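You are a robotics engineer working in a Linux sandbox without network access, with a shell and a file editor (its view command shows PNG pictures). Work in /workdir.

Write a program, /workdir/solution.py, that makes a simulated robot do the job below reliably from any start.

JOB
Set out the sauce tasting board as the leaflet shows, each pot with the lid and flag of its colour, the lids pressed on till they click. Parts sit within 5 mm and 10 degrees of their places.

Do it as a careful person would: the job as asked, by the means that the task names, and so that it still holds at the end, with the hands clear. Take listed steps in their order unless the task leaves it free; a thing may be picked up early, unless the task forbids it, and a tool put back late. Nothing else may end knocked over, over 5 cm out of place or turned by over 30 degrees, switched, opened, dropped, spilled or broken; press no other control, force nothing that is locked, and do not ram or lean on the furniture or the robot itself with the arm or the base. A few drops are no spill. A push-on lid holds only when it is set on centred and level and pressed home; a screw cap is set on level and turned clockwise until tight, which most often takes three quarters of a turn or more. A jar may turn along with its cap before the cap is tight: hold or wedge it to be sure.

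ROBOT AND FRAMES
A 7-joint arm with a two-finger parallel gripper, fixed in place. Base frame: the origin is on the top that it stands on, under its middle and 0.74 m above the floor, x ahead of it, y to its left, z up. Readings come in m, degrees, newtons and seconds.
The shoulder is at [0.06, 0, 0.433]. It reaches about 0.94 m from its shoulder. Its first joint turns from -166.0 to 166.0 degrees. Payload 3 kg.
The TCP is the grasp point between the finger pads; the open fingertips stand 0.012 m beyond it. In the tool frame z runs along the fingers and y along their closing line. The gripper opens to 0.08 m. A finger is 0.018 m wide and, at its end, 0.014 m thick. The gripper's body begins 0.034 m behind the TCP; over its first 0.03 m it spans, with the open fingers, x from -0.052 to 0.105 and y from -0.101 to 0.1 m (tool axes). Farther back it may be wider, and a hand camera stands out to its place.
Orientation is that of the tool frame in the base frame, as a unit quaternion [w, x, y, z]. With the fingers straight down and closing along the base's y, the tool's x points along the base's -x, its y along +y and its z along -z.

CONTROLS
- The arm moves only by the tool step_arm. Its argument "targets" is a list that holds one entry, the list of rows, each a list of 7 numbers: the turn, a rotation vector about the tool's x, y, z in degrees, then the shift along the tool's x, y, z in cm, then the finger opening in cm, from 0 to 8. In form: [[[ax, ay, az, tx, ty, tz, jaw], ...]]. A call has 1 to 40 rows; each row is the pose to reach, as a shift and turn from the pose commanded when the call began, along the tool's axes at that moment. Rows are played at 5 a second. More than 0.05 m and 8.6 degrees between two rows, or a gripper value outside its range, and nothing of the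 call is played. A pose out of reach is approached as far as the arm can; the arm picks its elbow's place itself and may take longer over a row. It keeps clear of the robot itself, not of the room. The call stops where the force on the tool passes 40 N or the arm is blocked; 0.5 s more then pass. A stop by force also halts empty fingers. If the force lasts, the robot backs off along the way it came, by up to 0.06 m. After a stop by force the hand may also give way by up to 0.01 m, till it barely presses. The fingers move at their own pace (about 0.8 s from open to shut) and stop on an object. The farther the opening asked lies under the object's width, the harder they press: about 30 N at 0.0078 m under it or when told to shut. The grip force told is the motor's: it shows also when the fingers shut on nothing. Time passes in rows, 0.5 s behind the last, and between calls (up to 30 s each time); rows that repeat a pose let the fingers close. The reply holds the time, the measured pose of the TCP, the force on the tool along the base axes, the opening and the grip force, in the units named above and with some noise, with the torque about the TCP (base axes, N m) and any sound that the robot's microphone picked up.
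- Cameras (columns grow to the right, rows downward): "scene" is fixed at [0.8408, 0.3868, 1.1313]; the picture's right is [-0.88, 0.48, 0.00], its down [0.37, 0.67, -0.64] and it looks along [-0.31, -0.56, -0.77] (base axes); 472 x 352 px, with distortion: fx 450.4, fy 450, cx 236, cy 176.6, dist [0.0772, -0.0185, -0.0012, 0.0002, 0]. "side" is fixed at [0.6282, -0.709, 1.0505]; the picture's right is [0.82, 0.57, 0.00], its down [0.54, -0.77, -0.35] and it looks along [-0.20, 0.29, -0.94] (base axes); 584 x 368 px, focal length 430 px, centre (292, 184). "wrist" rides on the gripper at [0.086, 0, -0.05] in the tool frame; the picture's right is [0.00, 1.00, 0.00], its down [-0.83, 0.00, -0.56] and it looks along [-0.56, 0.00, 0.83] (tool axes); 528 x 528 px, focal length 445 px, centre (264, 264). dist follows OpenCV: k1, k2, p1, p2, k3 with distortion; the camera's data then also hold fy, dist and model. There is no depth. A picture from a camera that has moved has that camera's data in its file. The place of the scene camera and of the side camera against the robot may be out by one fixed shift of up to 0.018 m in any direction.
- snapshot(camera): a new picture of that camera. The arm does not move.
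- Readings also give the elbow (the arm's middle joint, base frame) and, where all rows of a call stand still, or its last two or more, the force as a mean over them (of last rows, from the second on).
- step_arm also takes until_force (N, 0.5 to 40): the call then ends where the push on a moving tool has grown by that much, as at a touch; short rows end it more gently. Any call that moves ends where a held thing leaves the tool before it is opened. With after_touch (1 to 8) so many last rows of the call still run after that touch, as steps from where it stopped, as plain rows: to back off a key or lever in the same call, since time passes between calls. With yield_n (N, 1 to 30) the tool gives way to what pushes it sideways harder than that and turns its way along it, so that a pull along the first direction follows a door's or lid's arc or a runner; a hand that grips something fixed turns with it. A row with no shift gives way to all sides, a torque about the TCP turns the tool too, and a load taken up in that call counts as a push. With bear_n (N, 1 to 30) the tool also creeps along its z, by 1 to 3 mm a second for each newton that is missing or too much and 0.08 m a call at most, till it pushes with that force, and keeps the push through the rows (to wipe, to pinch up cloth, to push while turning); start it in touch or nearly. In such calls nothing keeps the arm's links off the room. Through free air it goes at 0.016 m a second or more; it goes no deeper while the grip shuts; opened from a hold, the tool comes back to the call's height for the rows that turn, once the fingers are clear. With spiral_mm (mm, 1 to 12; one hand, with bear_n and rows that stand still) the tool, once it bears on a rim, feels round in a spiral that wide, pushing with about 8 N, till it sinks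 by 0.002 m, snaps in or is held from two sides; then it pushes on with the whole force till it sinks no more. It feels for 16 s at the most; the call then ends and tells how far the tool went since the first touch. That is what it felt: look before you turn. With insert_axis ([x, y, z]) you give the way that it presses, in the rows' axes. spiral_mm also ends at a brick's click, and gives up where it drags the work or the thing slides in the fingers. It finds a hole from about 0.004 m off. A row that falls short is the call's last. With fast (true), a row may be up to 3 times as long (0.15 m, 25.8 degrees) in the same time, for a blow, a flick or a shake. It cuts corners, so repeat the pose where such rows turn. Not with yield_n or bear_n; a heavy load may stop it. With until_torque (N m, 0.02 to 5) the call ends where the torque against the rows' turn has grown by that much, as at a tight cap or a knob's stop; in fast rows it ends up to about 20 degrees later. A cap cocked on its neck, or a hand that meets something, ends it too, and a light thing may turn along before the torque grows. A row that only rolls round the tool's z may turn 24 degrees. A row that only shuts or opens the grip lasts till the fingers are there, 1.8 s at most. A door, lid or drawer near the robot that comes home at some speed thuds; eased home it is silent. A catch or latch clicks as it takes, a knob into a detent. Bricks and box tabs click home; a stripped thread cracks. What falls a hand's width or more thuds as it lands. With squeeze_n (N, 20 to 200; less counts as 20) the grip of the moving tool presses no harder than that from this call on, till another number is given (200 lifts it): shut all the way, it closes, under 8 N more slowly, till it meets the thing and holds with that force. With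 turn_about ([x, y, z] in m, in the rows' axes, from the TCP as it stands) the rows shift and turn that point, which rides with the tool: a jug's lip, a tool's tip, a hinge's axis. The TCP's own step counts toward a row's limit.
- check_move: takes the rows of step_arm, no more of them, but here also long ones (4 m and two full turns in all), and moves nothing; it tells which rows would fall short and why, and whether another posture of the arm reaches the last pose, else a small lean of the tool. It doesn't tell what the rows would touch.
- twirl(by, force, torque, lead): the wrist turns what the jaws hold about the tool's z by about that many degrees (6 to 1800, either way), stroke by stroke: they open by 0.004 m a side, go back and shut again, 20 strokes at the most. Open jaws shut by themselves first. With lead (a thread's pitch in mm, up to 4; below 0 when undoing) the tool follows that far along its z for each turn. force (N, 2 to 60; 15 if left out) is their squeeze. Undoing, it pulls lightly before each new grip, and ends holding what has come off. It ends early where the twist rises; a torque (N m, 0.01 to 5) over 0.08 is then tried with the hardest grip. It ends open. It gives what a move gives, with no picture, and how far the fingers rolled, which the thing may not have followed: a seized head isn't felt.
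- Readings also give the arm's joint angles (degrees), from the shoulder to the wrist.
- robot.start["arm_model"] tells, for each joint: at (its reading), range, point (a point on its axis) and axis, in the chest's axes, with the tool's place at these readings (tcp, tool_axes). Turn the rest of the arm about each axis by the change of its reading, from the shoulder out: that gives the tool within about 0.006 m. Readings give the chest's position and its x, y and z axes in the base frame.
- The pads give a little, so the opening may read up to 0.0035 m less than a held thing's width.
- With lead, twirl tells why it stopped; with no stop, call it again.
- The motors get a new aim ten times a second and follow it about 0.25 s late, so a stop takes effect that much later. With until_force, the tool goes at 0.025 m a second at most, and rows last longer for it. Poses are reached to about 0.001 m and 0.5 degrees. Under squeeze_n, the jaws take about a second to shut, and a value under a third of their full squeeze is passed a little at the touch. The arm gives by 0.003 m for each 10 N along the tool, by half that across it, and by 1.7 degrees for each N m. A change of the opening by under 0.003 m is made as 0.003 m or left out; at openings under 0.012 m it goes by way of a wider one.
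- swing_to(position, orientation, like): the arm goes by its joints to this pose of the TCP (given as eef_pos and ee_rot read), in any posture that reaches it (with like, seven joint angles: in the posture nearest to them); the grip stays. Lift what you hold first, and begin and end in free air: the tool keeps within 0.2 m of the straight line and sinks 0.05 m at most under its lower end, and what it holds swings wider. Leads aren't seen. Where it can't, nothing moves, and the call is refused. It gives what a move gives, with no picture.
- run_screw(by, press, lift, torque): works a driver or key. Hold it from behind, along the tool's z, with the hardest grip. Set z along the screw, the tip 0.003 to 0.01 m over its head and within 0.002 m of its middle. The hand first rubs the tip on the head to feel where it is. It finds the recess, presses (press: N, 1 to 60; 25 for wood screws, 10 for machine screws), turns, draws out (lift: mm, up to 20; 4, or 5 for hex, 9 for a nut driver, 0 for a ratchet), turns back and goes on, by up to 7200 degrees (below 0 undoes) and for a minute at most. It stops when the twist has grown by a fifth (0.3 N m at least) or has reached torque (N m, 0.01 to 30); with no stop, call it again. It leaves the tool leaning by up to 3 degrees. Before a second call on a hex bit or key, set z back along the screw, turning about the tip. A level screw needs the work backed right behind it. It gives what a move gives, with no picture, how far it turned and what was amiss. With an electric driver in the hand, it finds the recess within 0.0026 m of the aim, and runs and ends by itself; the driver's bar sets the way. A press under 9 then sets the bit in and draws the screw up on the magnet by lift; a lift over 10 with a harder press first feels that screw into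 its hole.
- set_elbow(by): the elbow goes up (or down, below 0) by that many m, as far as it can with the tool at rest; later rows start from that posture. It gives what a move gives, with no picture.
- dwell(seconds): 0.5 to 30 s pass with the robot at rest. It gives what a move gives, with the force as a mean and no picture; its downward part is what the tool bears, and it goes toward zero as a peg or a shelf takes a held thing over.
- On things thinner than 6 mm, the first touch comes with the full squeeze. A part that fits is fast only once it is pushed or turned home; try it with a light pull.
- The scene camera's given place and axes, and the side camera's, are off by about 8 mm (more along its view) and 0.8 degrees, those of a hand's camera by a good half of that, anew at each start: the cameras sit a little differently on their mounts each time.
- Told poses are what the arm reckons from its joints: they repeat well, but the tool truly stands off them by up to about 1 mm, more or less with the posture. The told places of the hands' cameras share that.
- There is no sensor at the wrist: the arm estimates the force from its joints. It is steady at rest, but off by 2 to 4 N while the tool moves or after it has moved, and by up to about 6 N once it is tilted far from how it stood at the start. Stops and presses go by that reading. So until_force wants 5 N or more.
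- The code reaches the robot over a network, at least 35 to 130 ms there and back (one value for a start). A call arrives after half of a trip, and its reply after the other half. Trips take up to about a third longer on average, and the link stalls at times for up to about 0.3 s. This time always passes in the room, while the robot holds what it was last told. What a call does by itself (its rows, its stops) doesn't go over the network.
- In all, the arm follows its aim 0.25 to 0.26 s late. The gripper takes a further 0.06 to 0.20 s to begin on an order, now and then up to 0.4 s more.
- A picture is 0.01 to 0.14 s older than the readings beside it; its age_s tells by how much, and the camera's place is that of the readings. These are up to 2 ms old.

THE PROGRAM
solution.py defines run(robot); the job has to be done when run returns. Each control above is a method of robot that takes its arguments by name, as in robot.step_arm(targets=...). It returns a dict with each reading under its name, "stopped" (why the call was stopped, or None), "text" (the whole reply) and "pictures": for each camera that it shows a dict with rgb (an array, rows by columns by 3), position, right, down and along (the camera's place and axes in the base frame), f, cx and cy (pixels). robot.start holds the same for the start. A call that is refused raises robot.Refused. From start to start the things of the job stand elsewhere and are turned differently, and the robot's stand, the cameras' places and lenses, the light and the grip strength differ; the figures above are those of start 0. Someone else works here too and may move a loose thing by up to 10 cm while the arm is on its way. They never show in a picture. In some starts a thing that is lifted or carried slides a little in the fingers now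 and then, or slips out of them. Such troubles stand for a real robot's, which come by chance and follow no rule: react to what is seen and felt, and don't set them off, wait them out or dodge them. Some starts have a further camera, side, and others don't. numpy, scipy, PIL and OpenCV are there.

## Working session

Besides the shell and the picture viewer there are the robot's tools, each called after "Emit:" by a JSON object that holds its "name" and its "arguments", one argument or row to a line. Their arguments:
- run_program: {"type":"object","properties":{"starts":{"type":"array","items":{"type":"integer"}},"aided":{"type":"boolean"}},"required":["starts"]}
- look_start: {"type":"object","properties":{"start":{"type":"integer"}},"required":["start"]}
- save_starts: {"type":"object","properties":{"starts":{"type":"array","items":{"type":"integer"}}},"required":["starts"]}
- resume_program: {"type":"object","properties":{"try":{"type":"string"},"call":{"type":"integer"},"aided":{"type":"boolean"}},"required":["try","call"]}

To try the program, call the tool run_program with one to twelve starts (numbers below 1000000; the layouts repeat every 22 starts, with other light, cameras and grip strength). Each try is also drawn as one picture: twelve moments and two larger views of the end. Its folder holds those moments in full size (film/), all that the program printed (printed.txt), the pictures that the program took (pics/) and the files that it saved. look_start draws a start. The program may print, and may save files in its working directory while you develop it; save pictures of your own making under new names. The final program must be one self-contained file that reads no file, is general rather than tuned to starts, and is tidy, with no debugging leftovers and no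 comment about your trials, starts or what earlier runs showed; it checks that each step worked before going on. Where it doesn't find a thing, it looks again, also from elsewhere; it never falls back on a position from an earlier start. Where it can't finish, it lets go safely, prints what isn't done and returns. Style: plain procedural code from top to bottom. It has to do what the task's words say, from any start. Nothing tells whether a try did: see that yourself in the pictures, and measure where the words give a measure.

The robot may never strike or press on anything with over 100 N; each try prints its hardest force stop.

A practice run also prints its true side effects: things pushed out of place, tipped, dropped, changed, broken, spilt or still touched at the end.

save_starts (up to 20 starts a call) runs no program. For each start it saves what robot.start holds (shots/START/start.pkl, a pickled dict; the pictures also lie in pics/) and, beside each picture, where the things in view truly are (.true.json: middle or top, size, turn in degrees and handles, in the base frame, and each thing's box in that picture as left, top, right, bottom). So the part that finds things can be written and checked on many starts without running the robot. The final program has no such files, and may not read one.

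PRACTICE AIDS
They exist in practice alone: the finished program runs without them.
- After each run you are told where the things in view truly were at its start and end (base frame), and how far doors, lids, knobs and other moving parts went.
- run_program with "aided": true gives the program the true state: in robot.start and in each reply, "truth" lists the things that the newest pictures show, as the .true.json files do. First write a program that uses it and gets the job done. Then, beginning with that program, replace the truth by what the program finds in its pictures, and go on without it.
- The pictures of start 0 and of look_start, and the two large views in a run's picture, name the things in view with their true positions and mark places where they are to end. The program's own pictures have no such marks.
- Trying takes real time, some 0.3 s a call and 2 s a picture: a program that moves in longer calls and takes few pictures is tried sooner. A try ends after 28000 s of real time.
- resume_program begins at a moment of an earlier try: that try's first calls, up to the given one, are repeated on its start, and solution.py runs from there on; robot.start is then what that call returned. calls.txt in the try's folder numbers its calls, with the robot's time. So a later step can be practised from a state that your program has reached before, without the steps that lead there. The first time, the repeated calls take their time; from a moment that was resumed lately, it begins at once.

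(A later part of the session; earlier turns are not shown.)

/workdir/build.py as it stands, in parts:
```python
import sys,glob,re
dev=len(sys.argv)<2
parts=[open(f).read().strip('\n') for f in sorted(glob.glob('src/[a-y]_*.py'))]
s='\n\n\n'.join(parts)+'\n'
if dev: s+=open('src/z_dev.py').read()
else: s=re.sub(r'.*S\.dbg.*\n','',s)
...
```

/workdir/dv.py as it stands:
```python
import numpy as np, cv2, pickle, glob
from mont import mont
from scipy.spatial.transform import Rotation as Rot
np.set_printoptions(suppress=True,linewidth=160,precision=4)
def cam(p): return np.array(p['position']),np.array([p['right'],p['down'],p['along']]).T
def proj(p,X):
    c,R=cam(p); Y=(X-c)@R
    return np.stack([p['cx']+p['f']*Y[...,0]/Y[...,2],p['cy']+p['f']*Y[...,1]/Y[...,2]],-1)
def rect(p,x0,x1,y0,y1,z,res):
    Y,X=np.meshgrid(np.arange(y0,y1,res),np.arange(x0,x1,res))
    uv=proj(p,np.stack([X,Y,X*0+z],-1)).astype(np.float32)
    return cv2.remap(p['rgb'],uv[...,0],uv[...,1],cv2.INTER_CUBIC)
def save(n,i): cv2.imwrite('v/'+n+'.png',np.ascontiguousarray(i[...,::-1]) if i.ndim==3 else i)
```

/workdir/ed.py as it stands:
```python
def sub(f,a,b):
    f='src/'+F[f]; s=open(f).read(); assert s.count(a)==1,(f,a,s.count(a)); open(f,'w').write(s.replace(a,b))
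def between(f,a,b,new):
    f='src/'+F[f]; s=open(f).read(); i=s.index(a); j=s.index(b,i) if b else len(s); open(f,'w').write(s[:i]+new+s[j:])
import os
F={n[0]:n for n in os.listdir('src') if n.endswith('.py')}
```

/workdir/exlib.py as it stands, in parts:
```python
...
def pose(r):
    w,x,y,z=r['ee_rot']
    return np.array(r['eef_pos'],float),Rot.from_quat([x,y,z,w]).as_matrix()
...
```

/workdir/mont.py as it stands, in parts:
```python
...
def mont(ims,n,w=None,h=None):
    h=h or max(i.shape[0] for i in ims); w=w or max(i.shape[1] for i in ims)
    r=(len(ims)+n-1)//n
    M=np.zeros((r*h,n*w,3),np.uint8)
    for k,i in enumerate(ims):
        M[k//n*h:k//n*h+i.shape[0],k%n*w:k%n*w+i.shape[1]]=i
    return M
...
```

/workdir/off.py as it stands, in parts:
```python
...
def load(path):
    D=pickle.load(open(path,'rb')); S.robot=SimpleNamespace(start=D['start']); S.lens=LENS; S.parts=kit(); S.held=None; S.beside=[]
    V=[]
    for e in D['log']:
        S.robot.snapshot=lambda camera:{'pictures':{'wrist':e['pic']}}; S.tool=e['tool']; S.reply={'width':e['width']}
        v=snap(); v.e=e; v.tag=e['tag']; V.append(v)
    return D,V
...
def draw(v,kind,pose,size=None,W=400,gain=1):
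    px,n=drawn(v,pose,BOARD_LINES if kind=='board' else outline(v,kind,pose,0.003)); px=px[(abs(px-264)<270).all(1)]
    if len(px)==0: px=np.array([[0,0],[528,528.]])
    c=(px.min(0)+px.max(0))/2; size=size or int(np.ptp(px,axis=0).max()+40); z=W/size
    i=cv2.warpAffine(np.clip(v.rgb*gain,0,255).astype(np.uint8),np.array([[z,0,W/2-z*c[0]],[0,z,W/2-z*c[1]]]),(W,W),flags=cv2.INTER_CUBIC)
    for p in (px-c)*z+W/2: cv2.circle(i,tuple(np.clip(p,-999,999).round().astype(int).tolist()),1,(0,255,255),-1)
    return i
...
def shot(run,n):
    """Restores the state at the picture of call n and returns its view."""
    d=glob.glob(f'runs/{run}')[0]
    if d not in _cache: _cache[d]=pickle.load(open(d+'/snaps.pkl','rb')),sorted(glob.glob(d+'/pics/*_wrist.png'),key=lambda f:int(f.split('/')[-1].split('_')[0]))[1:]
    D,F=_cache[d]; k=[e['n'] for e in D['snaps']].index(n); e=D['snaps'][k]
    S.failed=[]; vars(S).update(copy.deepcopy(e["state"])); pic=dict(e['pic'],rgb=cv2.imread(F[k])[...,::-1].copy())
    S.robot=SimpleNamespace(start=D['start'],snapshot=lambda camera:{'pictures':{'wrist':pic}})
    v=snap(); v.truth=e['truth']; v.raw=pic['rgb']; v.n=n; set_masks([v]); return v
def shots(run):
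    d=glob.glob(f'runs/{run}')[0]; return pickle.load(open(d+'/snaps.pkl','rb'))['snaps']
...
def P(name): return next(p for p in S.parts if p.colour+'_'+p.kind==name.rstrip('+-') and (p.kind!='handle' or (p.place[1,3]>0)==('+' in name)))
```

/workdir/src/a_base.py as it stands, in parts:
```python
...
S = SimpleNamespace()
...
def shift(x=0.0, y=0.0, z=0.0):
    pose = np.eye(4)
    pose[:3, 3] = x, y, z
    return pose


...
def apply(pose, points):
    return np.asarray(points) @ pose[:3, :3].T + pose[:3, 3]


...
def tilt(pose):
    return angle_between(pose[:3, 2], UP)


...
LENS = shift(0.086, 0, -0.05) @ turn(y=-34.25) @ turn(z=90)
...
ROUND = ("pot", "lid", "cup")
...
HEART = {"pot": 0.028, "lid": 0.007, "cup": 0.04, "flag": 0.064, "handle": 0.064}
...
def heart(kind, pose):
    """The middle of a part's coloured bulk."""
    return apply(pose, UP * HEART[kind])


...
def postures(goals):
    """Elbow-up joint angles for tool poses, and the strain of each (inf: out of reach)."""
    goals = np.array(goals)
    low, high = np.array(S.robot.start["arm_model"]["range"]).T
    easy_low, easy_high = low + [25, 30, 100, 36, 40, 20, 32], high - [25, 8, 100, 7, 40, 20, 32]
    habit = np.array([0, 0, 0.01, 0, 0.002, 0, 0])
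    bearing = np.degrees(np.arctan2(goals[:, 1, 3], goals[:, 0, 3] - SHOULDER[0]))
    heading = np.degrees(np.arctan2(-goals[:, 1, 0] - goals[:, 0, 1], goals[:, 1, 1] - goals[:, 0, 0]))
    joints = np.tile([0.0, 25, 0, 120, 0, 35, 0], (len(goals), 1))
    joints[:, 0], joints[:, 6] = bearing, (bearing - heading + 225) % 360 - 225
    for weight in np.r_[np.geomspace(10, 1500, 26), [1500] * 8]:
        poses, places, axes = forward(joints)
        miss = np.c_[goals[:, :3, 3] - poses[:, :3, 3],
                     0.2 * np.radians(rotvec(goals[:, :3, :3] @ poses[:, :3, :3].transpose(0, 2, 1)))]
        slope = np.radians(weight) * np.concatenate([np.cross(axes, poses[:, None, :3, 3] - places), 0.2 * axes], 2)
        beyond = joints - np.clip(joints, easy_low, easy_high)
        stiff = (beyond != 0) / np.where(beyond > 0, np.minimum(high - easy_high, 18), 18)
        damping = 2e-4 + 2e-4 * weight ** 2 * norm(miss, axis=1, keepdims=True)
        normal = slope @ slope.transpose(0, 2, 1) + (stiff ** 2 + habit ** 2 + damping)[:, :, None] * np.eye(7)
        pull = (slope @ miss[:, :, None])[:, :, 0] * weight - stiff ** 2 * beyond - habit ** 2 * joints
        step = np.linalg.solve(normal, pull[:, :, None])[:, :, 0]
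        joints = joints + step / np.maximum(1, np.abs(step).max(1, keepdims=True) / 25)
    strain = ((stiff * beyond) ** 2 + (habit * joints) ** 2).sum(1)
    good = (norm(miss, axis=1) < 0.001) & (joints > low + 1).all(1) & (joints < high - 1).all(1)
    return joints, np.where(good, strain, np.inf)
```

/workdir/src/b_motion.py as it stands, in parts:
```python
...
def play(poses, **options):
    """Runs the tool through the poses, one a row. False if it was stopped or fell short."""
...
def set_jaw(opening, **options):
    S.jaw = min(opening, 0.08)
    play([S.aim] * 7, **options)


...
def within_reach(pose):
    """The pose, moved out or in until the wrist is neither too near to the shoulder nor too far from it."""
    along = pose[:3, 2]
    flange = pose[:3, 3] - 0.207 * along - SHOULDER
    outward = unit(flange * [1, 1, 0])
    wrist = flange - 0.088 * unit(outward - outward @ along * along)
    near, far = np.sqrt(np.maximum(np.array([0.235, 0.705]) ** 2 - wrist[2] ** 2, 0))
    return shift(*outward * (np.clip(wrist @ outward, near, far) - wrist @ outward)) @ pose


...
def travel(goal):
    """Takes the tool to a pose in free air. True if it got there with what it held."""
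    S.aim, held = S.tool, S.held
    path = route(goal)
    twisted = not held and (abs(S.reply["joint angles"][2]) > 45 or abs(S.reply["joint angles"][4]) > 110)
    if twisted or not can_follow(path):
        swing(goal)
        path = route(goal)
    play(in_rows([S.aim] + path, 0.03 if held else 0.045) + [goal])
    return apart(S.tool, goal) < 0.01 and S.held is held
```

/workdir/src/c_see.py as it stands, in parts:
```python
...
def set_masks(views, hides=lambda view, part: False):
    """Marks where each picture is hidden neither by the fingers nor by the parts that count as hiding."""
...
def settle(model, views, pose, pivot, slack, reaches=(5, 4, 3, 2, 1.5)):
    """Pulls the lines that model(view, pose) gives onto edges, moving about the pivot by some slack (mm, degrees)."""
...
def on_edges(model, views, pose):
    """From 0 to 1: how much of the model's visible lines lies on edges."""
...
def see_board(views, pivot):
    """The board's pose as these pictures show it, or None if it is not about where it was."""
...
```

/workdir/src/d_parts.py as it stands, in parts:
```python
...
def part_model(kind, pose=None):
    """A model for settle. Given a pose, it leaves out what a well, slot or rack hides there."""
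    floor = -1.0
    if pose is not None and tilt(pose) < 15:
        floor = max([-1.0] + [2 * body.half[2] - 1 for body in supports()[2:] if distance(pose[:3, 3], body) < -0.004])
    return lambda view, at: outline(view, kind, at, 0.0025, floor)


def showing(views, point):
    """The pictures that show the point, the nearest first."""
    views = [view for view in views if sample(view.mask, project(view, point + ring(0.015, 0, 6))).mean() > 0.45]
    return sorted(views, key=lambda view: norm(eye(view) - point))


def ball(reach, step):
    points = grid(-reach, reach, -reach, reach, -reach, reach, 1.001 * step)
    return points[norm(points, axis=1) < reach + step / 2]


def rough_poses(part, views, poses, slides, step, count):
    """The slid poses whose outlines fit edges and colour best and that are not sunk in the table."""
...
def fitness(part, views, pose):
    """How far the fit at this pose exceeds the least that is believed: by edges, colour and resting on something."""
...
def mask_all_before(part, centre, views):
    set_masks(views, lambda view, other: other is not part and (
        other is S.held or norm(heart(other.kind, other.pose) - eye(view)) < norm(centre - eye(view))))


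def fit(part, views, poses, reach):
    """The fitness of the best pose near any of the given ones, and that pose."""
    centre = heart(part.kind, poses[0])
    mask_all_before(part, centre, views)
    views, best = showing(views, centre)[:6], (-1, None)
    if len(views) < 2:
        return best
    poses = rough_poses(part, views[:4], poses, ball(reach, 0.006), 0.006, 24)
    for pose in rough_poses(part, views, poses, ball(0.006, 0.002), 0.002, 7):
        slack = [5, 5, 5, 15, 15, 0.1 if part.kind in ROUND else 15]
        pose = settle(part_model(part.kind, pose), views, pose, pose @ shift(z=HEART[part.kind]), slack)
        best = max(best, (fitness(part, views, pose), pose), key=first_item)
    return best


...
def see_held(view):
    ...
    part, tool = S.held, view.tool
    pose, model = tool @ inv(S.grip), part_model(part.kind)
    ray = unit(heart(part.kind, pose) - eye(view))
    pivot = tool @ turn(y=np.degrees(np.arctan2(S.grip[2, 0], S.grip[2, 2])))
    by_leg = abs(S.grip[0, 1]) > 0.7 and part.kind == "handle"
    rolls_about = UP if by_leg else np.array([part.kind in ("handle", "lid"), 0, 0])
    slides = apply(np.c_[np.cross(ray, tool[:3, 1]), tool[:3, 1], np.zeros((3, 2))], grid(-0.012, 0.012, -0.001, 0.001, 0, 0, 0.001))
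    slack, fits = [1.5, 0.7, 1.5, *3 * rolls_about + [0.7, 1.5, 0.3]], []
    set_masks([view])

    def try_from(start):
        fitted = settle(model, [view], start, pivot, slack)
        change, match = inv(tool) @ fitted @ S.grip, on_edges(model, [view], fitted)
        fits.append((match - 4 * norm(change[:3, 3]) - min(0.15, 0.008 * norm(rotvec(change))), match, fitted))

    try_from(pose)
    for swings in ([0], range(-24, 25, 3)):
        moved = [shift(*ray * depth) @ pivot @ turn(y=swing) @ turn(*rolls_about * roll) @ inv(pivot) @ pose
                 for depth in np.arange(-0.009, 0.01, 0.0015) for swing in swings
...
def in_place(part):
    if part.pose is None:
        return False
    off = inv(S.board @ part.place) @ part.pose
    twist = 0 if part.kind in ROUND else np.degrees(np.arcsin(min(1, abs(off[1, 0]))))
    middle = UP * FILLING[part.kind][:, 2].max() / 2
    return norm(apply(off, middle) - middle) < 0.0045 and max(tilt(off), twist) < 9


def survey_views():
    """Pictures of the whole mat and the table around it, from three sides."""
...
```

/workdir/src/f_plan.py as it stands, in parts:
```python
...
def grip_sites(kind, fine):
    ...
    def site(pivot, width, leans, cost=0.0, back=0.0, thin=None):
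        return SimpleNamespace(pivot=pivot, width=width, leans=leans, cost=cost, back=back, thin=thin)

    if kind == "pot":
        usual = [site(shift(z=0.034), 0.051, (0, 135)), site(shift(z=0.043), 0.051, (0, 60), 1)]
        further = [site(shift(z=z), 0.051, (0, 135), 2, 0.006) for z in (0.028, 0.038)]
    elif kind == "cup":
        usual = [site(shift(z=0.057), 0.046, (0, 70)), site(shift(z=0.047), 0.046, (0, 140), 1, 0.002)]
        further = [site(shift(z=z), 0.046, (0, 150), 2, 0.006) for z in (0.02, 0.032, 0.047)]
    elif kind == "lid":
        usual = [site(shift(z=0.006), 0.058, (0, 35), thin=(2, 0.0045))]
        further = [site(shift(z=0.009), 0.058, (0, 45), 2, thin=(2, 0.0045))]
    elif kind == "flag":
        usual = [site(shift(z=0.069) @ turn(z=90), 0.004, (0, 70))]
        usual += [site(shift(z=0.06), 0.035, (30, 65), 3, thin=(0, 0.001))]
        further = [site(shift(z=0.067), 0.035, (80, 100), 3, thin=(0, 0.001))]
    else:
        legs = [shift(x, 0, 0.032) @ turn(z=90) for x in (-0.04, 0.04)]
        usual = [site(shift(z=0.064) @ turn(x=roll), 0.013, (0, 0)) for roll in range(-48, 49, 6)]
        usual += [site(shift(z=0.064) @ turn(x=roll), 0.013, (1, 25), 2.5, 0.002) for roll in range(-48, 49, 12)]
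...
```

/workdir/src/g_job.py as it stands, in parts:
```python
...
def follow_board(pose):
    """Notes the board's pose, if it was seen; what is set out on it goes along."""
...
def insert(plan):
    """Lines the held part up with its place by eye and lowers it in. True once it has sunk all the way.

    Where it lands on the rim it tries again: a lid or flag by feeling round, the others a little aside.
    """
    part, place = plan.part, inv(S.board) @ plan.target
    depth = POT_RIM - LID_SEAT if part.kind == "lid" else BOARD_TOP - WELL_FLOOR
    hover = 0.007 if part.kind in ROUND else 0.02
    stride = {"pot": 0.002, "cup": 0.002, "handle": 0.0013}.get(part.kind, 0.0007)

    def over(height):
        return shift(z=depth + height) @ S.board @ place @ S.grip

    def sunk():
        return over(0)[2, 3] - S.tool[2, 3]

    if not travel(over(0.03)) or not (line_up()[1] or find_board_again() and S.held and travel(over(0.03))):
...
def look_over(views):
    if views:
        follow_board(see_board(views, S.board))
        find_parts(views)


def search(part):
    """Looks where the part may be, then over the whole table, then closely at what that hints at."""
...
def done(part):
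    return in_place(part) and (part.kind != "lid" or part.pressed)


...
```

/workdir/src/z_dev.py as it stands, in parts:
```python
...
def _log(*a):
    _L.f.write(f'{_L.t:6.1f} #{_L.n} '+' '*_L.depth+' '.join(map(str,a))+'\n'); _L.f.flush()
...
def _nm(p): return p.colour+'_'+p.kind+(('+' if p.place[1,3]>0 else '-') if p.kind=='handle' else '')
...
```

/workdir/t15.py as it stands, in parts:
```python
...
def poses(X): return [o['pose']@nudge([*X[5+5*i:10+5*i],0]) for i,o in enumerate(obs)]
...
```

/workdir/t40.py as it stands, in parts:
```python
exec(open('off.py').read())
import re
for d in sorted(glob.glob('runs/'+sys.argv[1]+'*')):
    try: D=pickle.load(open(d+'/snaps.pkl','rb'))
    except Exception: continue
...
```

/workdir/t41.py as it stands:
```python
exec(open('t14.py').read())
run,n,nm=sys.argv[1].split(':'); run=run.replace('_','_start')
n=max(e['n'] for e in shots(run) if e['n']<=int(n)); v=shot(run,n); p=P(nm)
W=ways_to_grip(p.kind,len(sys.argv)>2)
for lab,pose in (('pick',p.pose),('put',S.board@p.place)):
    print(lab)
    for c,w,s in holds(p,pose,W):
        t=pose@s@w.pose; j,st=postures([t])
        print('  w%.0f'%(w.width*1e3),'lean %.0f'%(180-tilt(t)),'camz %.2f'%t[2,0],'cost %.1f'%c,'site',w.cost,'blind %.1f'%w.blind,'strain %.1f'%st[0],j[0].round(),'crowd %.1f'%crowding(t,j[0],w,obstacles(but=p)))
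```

```bash
cd /workdir && grep -n "orange_flag" runs/019_start2/log.txt | cut -c1-200; cat > t42.py <<'E'
exec(open('off.py').read())
run='019_start2'; N=[e['n'] for e in shots(run) if e['n']<=int(sys.argv[1])][-9:]
V=[shot(run,n) for n in N]; p=P('orange_flag')
follow_board(see_board(V,S.board))
c=heart(p.kind,p.pose); mask_all_before(p,c,V); W=showing(V,c)[:6]
print(fitness(p,W,p.pose),[round(on_edges(part_model(p.kind,p.pose),[v],p.pose),2) for v in W])
q=settle(part_model(p.kind,p.pose),W,p.pose,p.pose@shift(z=HEART[p.kind]),[5,5,5,15,15,15]); print(fitness(p,W,q),q[:3,3]*1e3,p.pose[:3,3]*1e3,tilt(q))
s,r=fit(p,V,[p.pose],.006); print(s,r[:3,3]*1e3,tilt(r))
save('a',mont([draw(v,p.kind,x,size=130,W=260) for x in (q,r) for v in W],6))
E
python3 t42.py 368
```

```text
25:  35.0 #31  . fit orange_flag 1 -0.39 at [296 -700 46] tilt 2 err [-144.1 -238.1 -3.7] ttilt 0
26:  35.0 #31  . fit orange_flag 1 0.18 at [441 -462 51] tilt 1 err [1.0 0.3 0.9] ttilt 0
273: 440.9 #240 == PLAN orange_flag final cost 0.1 lean 0,0 
275: 444.1 #244  confirm orange_flag 0.01 at [441 -463 50] tilt 0 err [0.6 -1.0 0.0] ttilt 0 moved [0.1 -1.3 0.0] 
287: 462.3 #253  insert orange_flag pecks 1 
290: 466.4 #256  confirm orange_flag 0.12 at [266 -396 63] tilt 0 err [-0.9 -0.0 0.5] ttilt 4 moved [-3.5 0.4 -0.2] inplace
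409: 652.3 #369  . fit orange_flag 1 0.01 at [268 -395 57] tilt 2 err [0.7 0.9 -4.5] ttilt 4
415: 652.3 #369 == PLAN orange_flag final cost 2.3 lean 12,12 
417: 659.8 #373  !confirm orange_flag -0.06 LOST was at [267 -396 57] tilt 0 err [0.2 0.3 -4.5] ttilt 4 
433: 677.9 #384  . fit orange_flag 1 0.16 at [268 -396 64] tilt 3 err [0.6 0.2 2.3] ttilt 4
456: 711.1 #411  . fit orange_flag 1 0.01 at [268 -395 57] tilt 2 err [0.7 0.8 -4.6] ttilt 4
462: 711.1 #411 == PLAN orange_flag final cost 3.1 lean 0,0 
465: 721.9 #416  confirm orange_flag -0.10 at [267 -396 57] tilt 0 err [0.1 0.3 -4.7] ttilt 4 moved [0.0 0.0 0.0] 
488: 746.5 #429  insert orange_flag pecks 2 
491: 750.6 #432  confirm orange_flag 0.09 at [270 -396 63] tilt 0 err [0.6 -0.3 0.6] ttilt 0 moved [0.1 0.1 0.0] inplace
509: 781.1 #459  . fit orange_flag 1 0.14 at [269 -395 63] tilt 0 err [0.1 0.7 1.5] ttilt 0
0.014579921099308057 [np.float64(0.44), np.float64(0.57), np.float64(0.57), np.float64(0.42), np.float64(0.51)]
0.14026389349465218 [ 269.61 -394.93   23.92] [ 266.02 -395.8    21.87] 3.2853448367745717
0.012138137502844648 [ 268.62 -394.22   17.54] 1.8542356141769099
```

```bash
cd /workdir && cp -r src src_019 && python3 - <<'E'
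exec(open('ed.py').read())
sub('a','low + [25, 30, 100, 36, 40, 20, 32]','low + [25, 89, 100, 36, 40, 20, 32]')
sub('a','''& (joints < high - 1).all(1)
''','''& (joints < high - 1).all(1) & (joints[:, 1] > -33)
''')
sub('b','''    near, far = np.sqrt(np.maximum(np.array([0.235, 0.705]) ** 2 - wrist[2] ** 2, 0))
    return shift(*outward * (np.clip(wrist @ outward, near, far) - wrist @ outward)) @ pose''',
'''    folded, leant_back, far = np.sqrt(np.maximum(np.array([0.235, 0.393, 0.705]) ** 2 - (wrist[2] - [0, 0.325, 0]) ** 2, 0))
    return shift(*outward * (np.clip(wrist @ outward, max(folded, leant_back - 0.03), far) - wrist @ outward)) @ pose''')
sub('b','''    twisted = not held and (abs(S.reply["joint angles"][2]) > 45 or abs(S.reply["joint angles"][4]) > 110)''',
'''    _, lean, upper_roll, _, lower_roll, _, _ = S.reply["joint angles"]
    twisted = not held and (abs(upper_roll) > (20 if lean < -20 else 45) or abs(lower_roll) > 110)''')
sub('b','''    play([S.aim] * 7, **options)
''','''    if not play([S.aim] * 7, **options):
        play([S.aim] * 7, **options)
''')
sub('c','''    poses = rough_poses(part, views[:4], poses, ball(reach, 0.006), 0.006, 24)
    for pose in rough_poses(part, views, poses, ball(0.006, 0.002), 0.002, 7):''','x') if 0 else None
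sub('d','''    poses = rough_poses(part, views[:4], poses, ball(reach, 0.006), 0.006, 24)
    for pose in rough_poses(part, views, poses, ball(0.006, 0.002), 0.002, 7):''','''    rough = rough_poses(part, views[:4], poses, ball(reach, 0.006), 0.006, 24)
    for pose in rough_poses(part, views, rough, ball(0.006, 0.002), 0.002, 7) + poses[:1]:''')
sub('d','norm(apply(off, middle) - middle) < 0.0045','norm((apply(off, middle) - middle) * [1, 1, 0.75]) < 0.0045')
sub('f','usual = [site(shift(z=0.006), 0.058, (0, 35), thin=(2, 0.0045))]','usual = [site(shift(z=0.0073), 0.058, (0, 35), thin=(2, 0.0045))]')
sub('f','further = [site(shift(z=0.009), 0.058, (0, 45), 2, thin=(2, 0.0045))]','further = [site(shift(z=0.0095), 0.058, (0, 45), 2, thin=(2, 0.0045))]')
E
cat > t43.py <<'E'
exec(open('off.py').read())
out=[]
def travel(t): S.tool=t; return True
def snap(): return SimpleNamespace(tool=S.tool)
_snap=None
for a in sys.argv[1:]:
    run=a.replace('_','_start'); D=pickle.load(open(f'runs/{run}/snaps.pkl','rb')); vars(S).update(copy.deepcopy(D['snaps'][-1]['state'])); S.robot=SimpleNamespace(start=D['start'])
    print(a)
    for v in survey_views():
        j,s=postures([v.tool]); c=inv(S.station)@v.tool@LENS
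        print('  eye',c[:3,3].round(2),'dir',c[:3,2].round(2),'q',j[0].round(),s.round(1))
E
python3 t43.py 019_2 019_18 019_5
```

```text
019_2
  eye [ 0.09 -0.1   0.45] dir [-0.07 -0.42 -0.9 ] q [-63.  16.   0. 102.   6.  69.  34.] [0.]
  eye [0.15 0.21 0.37] dir [-0.23 -0.5  -0.84] q [-35. -16.  -0. 154.   1.  42.  79.] [0.1]
  eye [0.32 0.23 0.41] dir [-0.57  0.1  -0.82] q [  -2.   -8.  -12.  139.   -2.   51. -182.] [0.1]
  eye [0.11 0.28 0.5 ] dir [-0.13 -0.   -0.99] q [ -9.  -2.   0. 125.  -6.  99.  -8.] [0.]
  eye [-0.1  -0.    0.41] dir [ 0.35  0.   -0.94] q [-58. -13.   0. 146. -14.  56. -49.] [0.]
  eye [-0.05 -0.3   0.49] dir [ 0.21  0.   -0.98] q [-65.  35.  -1.  72. -20.  83. -62.] [0.]
  eye [ 0.07 -0.42  0.48] dir [-0.05  0.26 -0.96] q [ -68.   32.   -0.   82.   -5.   47. -166.] [0.]
  eye [ 0.09 -0.23  0.37] dir [-0.1   0.54 -0.84] q [ -60.   13.   -0.  120.   -0.   47. -160.] [0.]
  eye [0.23 0.07 0.41] dir [-0.37  0.44 -0.82] q [ -30.  -11.    0.  142.    0.   50. -161.] [0.]
019_18
  eye [ 0.33 -0.28  0.41] dir [-0.57 -0.05 -0.82] q [  12.  -19.  -11.  150.   -5.   51. -180.] [0.3]
  eye [0.2  0.18 0.37] dir [-0.35 -0.42 -0.84] q [  52.    1.    0.  135.   -0.   43. -177.] [0.]
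  eye [0.14 0.47 0.45] dir [-0.18 -0.39 -0.9 ] q [  69.   31.   -0.   83.   -1.   57. -176.] [0.]
  eye [-0.05  0.28  0.49] dir [ 0.21  0.   -0.98] q [ 67.  14.   0. 103.  21.  73.  59.] [0.]
  eye [-0.02 -0.02  0.43] dir [ 0.17  0.05 -0.98] q [ 49. -17.  -1. 147.  14.  71.  27.] [0.1]
  eye [ 0.11 -0.3   0.5 ] dir [-0.13 -0.   -0.99] q [ -1. -11.   0. 135.  -1.  98.  -1.] [0.]
  eye [ 0.19 -0.61  0.36] dir [-0.3   0.64 -0.7 ] q [ -38.  -12.   -0.  147.    6.   55. -157.] [0.]
  eye [ 0.23 -0.22  0.33] dir [-0.44  0.52 -0.73] q [  20.  -15.   -0.  158.   13.   41. -120.] [0.1]
  eye [0.09 0.08 0.45] dir [-0.07  0.42 -0.9 ] q [ 64.  -1.   0. 124.  -6.  64. -33.] [0.]
019_5
  eye [ 0.09 -0.1   0.45] dir [-0.07 -0.42 -0.9 ] q [-63.  16.   0. 102.   6.  70.  34.] [0.]
  eye [0.15 0.21 0.37] dir [-0.23 -0.5  -0.84] q [-35. -16.  -0. 154.   1.  42.  79.] [0.1]
  eye [0.32 0.23 0.41] dir [-0.57  0.1  -0.82] q [  -2.   -9.  -12.  139.   -2.   51. -182.] [0.1]
  eye [0.11 0.28 0.5 ] dir [-0.13  0.   -0.99] q [ -9.  -2.   0. 125.  -6.  99.  -8.] [0.]
  eye [-0.1   0.    0.41] dir [ 0.35 -0.   -0.94] q [-58. -13.   0. 146. -14.  56. -49.] [0.]
  eye [-0.05 -0.3   0.49] dir [ 0.21  0.   -0.98] q [-65.  35.  -1.  71. -20.  84. -62.] [0.]
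  eye [ 0.07 -0.42  0.48] dir [-0.05  0.26 -0.96] q [ -68.   32.   -0.   82.   -5.   47. -166.] [0.]
  eye [ 0.09 -0.23  0.37] dir [-0.1   0.54 -0.84] q [ -60.   13.   -0.  120.   -0.   47. -160.] [0.]
  eye [0.23 0.07 0.41] dir [-0.37  0.44 -0.82] q [ -30.  -11.   -0.  142.    0.   50. -161.] [0.]
```

```bash
cd /workdir && grep -B2 -h "left the tool" runs/01[1-9]*/log.txt | cut -c1-150 | sed 's/ q \[[^]]*\]//' | head -60
```

```text
  61.4 #35  . step_ 15 {'until_force': 9} [320.3 -686.7 44.3] F [-0 -1 -0] w63.9  
  64.3 #36  . step_ 7 {'squeeze_n': 20} [320.3 -686.7 44.4] F [-0 -1 -0] w49.6  
  65.9 #37  . step_ 8  [320.2 -686.5 84.9] F [-1 -0 -2] w39.4 !STOP stopped in row 6: the held thing left the tool; the comm
--
 515.1 #291  . step_ 7 {'squeeze_n': 20} [241.6 -598.3 70.1] F [-1 -1 1] w44.6  
 517.3 #292  . step_ 8  [241.3 -597.9 119.9] F [-0 -0 -2] w44.6  
 519.6 #294    . step_ 16  [240.6 -561.9 202.1] F [-1 -0 -1] w28.5 !STOP stopped in row 6: the held thing left the tool; 
--
  93.8 #51  . step_ 14 {'until_force': 9} [490.0 -272.4 53.2] F [-0 1 0] w63.6  
  96.3 #52  . step_ 7 {'squeeze_n': 20} [490.1 -272.4 53.2] F [-0 1 1] w50.3  
  97.7 #53  . step_ 8  [489.4 -272.5 85.4] F [-2 3 -1] w40.6 !STOP stopped in row 5: the held thing left the tool; the co
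--
 663.6 #388  . step_ 14 {'until_force': 9} [238.5 -120.4 74.7] F [0 1 2] w26.5  
 666.0 #389  . step_ 7 {'squeeze_n': 60} [238.5 -120.4 74.9] F [0 1 4] w12.9  
 667.8 #390  . step_ 8  [238.7 -120.3 123.7] F [-0 2 1] w0.0 !STOP stopped in row 7: the held thing left the tool; the com
--
 141.4 #74  . step_ 7 {'squeeze_n': 20} [433.0 -734.7 44.7] F [0 0 -1] w50.4  
 143.7 #75  . step_ 8  [432.8 -735.0 94.2] F [-1 -1 -3] w48.4  
 147.6 #77   . step_ 20  [380.4 -559.3 125.9] F [-1 -1 -1] w29.9 !STOP stopped in row 16: the held thing left the tool; the
--
 180.5 #92  . step_ 14 {'until_force': 9} [599.3 -413.1 25.3] F [-1 0 0] w64.0  
 183.3 #93  . step_ 7 {'squeeze_n': 20} [599.3 -413.2 25.3] F [-1 0 1] w49.5  
 185.0 #94  . step_ 8  [599.0 -413.6 65.7] F [-0 0 -2] w32.6 !STOP stopped in row 6: the held thing left the tool; the co
--
  69.7 #37  . step_ 7 {'squeeze_n': 20} [455.6 -665.3 42.8] F [-1 -1 -0] w50.2  
  71.5 #38  . step_ 6  [455.7 -665.6 83.9] F [-1 -0 -1] w50.2  
  73.1 #40    . step_ 12  [428.4 -627.9 113.4] F [0 0 0] w24.1 !STOP stopped in row 4: the held thing left the tool; the com
--
  66.8 #37  . step_ 7 {'squeeze_n': 20} [271.7 -576.5 44.7] F [2 2 1] w50.5  
  68.5 #38  . step_ 6  [271.7 -576.5 84.3] F [-1 1 0] w50.5  
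  72.4 #40    . step_ 15  [368.3 -260.6 100.3] F [-2 1 2] w25.8 !STOP stopped in row 14: the held thing left the tool; the 
--
 527.4 #286  . step_ 7 {'squeeze_n': 20} [157.0 -682.3 25.5] F [-1 3 3] w44.8  
 529.4 #287  . step_ 7  [156.9 -682.5 65.8] F [-0 1 1] w44.8  
 531.4 #289   . step_ 32  [206.3 -658.3 129.2] F [-1 1 2] w25.8 !STOP stopped in row 5: the held thing left the tool; the c
--
 692.4 #298   . step_ 20 {'until_force': 6} [249.6 252.9 95.9] F [-0 1 -1] w34.7 STOP stopped in row 10: the force on th
 692.4 #298   peck 2.0
 700.8 #299   . step_ 3 {'bear_n': 10, 'spiral_mm': 3.5, 'insert_axis': [0.6328627984164432, 0.006190266725316909, 0.774239213020354]} [250.2 252.7 83
--
 127.5 #68  . step_ 14 {'until_force': 9} [450.5 -721.2 43.3] F [-1 0 -1] w63.5  
 130.5 #69  . step_ 7 {'squeeze_n': 20} [450.5 -721.3 43.1] F [-1 0 -1] w49.6  
 132.2 #70  . step_ 7  [450.4 -721.0 83.3] F [-1 1 -2] w36.9 !STOP stopped in row 7: the held thing left the tool; the co
--
 254.1 #137  . step_ 7 {'squeeze_n': 40} [446.2 -0.3 23.5] F [-2 -2 1] w56.7  
 255.9 #138  . step_ 6  [446.4 -0.2 63.4] F [0 0 -1] w56.7  
 258.0 #140    . step_ 14  [420.0 -109.1 108.2] F [1 0 1] w3.7 !STOP stopped in row 7: the held thing left the tool; the co
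--
 240.6 #137  . step_ 15 {'until_force': 9} [488.8 35.0 21.0] F [-2 3 2] w71.1  
 242.7 #138  . step_ 7 {'squeeze_n': 40} [488.8 35.0 20.9] F [-2 3 2] w56.2  
 244.5 #139  . step_ 7  [488.9 35.3 61.1] F [-3 1 0] w28.1 !STOP stopped in row 7: the held thing left the tool; the comman
--
 485.9 #269  . step_ 15 {'until_force': 9} [262.0 -707.7 68.8] F [0 2 -0] w59.0  
 488.7 #270  . step_ 7 {'squeeze_n': 20} [262.0 -707.8 68.9] F [0 2 0] w44.7  
 490.4 #271  . step_ 6  [261.3 -708.0 108.7] F [0 2 -2] w39.3 !STOP stopped in row 6: the held thing left the tool; the comm
```

```bash
cd /workdir && python3 - <<'E'
exec(open('ed.py').read())
sub('d','''    set_masks([view])

    def try_from''','''    mask_all_before(part, pose[:3, 3], [view])

    def try_from''')
sub('g','''    hover = 0.007 if part.kind in ROUND else 0.02
''','''    hover = 0.007 if part.kind in ROUND else 0.02 if (plan.target @ plan.grip)[2, 0] > -0.4 else 0.03
''')
E
cat > src/zz_chaos.py <<'E'

# dev only: lets go of parts in mid-carry so that the recovery can be practised
_C=SimpleNamespace(rng=None,left={'pot':1,'lid':1,'flag':3,'cup':1,'handle':2},rows=None,done=set())
_pick0=pick; _play0=play
def pick(plan):
    if _C.rng is None: _C.rng=np.random.default_rng(int(abs(S.robot.start['eef_pos'][0]*1e5+S.robot.start['eef_pos'][1]*1e7)))
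    k=plan.part.kind; _C.rows=None
    if _C.left[k] and id(plan.part) not in _C.done and _C.rng.random()<{'pot':.2,'lid':.3,'flag':.6,'cup':.4,'handle':.7}[k]: _C.rows=int(_C.rng.choice([6,6,6,9,12,15,18,22]))
    return _pick0(plan)
def play(poses,**o):
    if S.held and _C.rows is not None and not o:
        if len(poses)<_C.rows: _C.rows-=len(poses)
        else:
            p=S.held; _play0(poses[:_C.rows]); _C.rows=None; _C.left[p.kind]-=1; _C.done.add(id(p))
            if S.held:
                _log('!chaos',_nm(p)); S.held=None; S.jaw=min(.08,S.width+.012); _play0([S.aim]*4); S.held=p; S.jaw=0; _play0([S.aim]*5)
            return False
    return _play0(poses,**o)
_do0=do_step
def do_step(kind): _do0(kind); return True
def set_out():
    for part in S.parts: search(part)
    all(map(do_step, ("pot", "lid", "flag", "cup", "handle"))); look_over(survey_views())
E
python3 - <<'E'
s=open('/workdir/build.py').read()
s=s.replace("dev=len(sys.argv)<2","dev='final' not in sys.argv").replace("if dev: s+=open('src/z_dev.py').read()","if dev: s+=open('src/z_dev.py').read()+(open('src/zz_chaos.py').read() if 'chaos' in sys.argv else '')")
open('/workdir/build.py','w').write(s)
E
python3 t13.py 0 1 2 4 5 6 7 8 9 10 11 12; python3 build.py chaos
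```

```text
0 gC*PARK* 12.8(12,10) gC*PARK* 7.4(29,60) bH 6.9(24,24) bH 9.0(38,38) 39s
1 yP*PARK*FINE 11.2(19,10) yP 4.5(59,24) bH 6.9(24,24) bH 9.0(38,38) 44s
2 bH 9.2(24,24) bH 7.8(33,33) 30s
4 oC*PARK* 7.1(27,60) bH 6.4(24,24) bH 6.8(30,30) 35s
5 bH 9.2(24,24) bH 7.8(33,33) 30s
6 bH 7.0(24,24) bH 9.0(38,38) 24s
7 gC*PARK* 14.1(18,22) gC*PARK* 7.8(26,60) bH 9.3(24,24) bH 7.8(33,33) 34s
8 gC*PARK* 4.2(12,12) yP 3.8(36,36) oC*PARK*FINE 13.8(18,17) oC*PARK* 6.8(26,60) bH 3.9(6,6) bH 4.1(6,6) 34s
9 gC*PARK* 13.0(15,2) gC*PARK* 7.4(26,60) bH 7.0(24,24) bH 9.0(38,38) 35s
10 gP*PARK* 13.7(27,26) gP*PARK* 8.0(23,60) bH 6.9(24,24) bH 9.1(38,38) 57s
11 oP*PARK* 7.1(21,60) bH 6.6(24,24) bH 8.1(38,38) 35s
12 oP*PARK* 9.2(24,23) oP 4.4(47,36) gP*PARK*FINE 10.0(39,48) rLFINE 9.1(18,18) bH 9.2(24,24) bH 7.8(33,33) 56s
1516 lines
```

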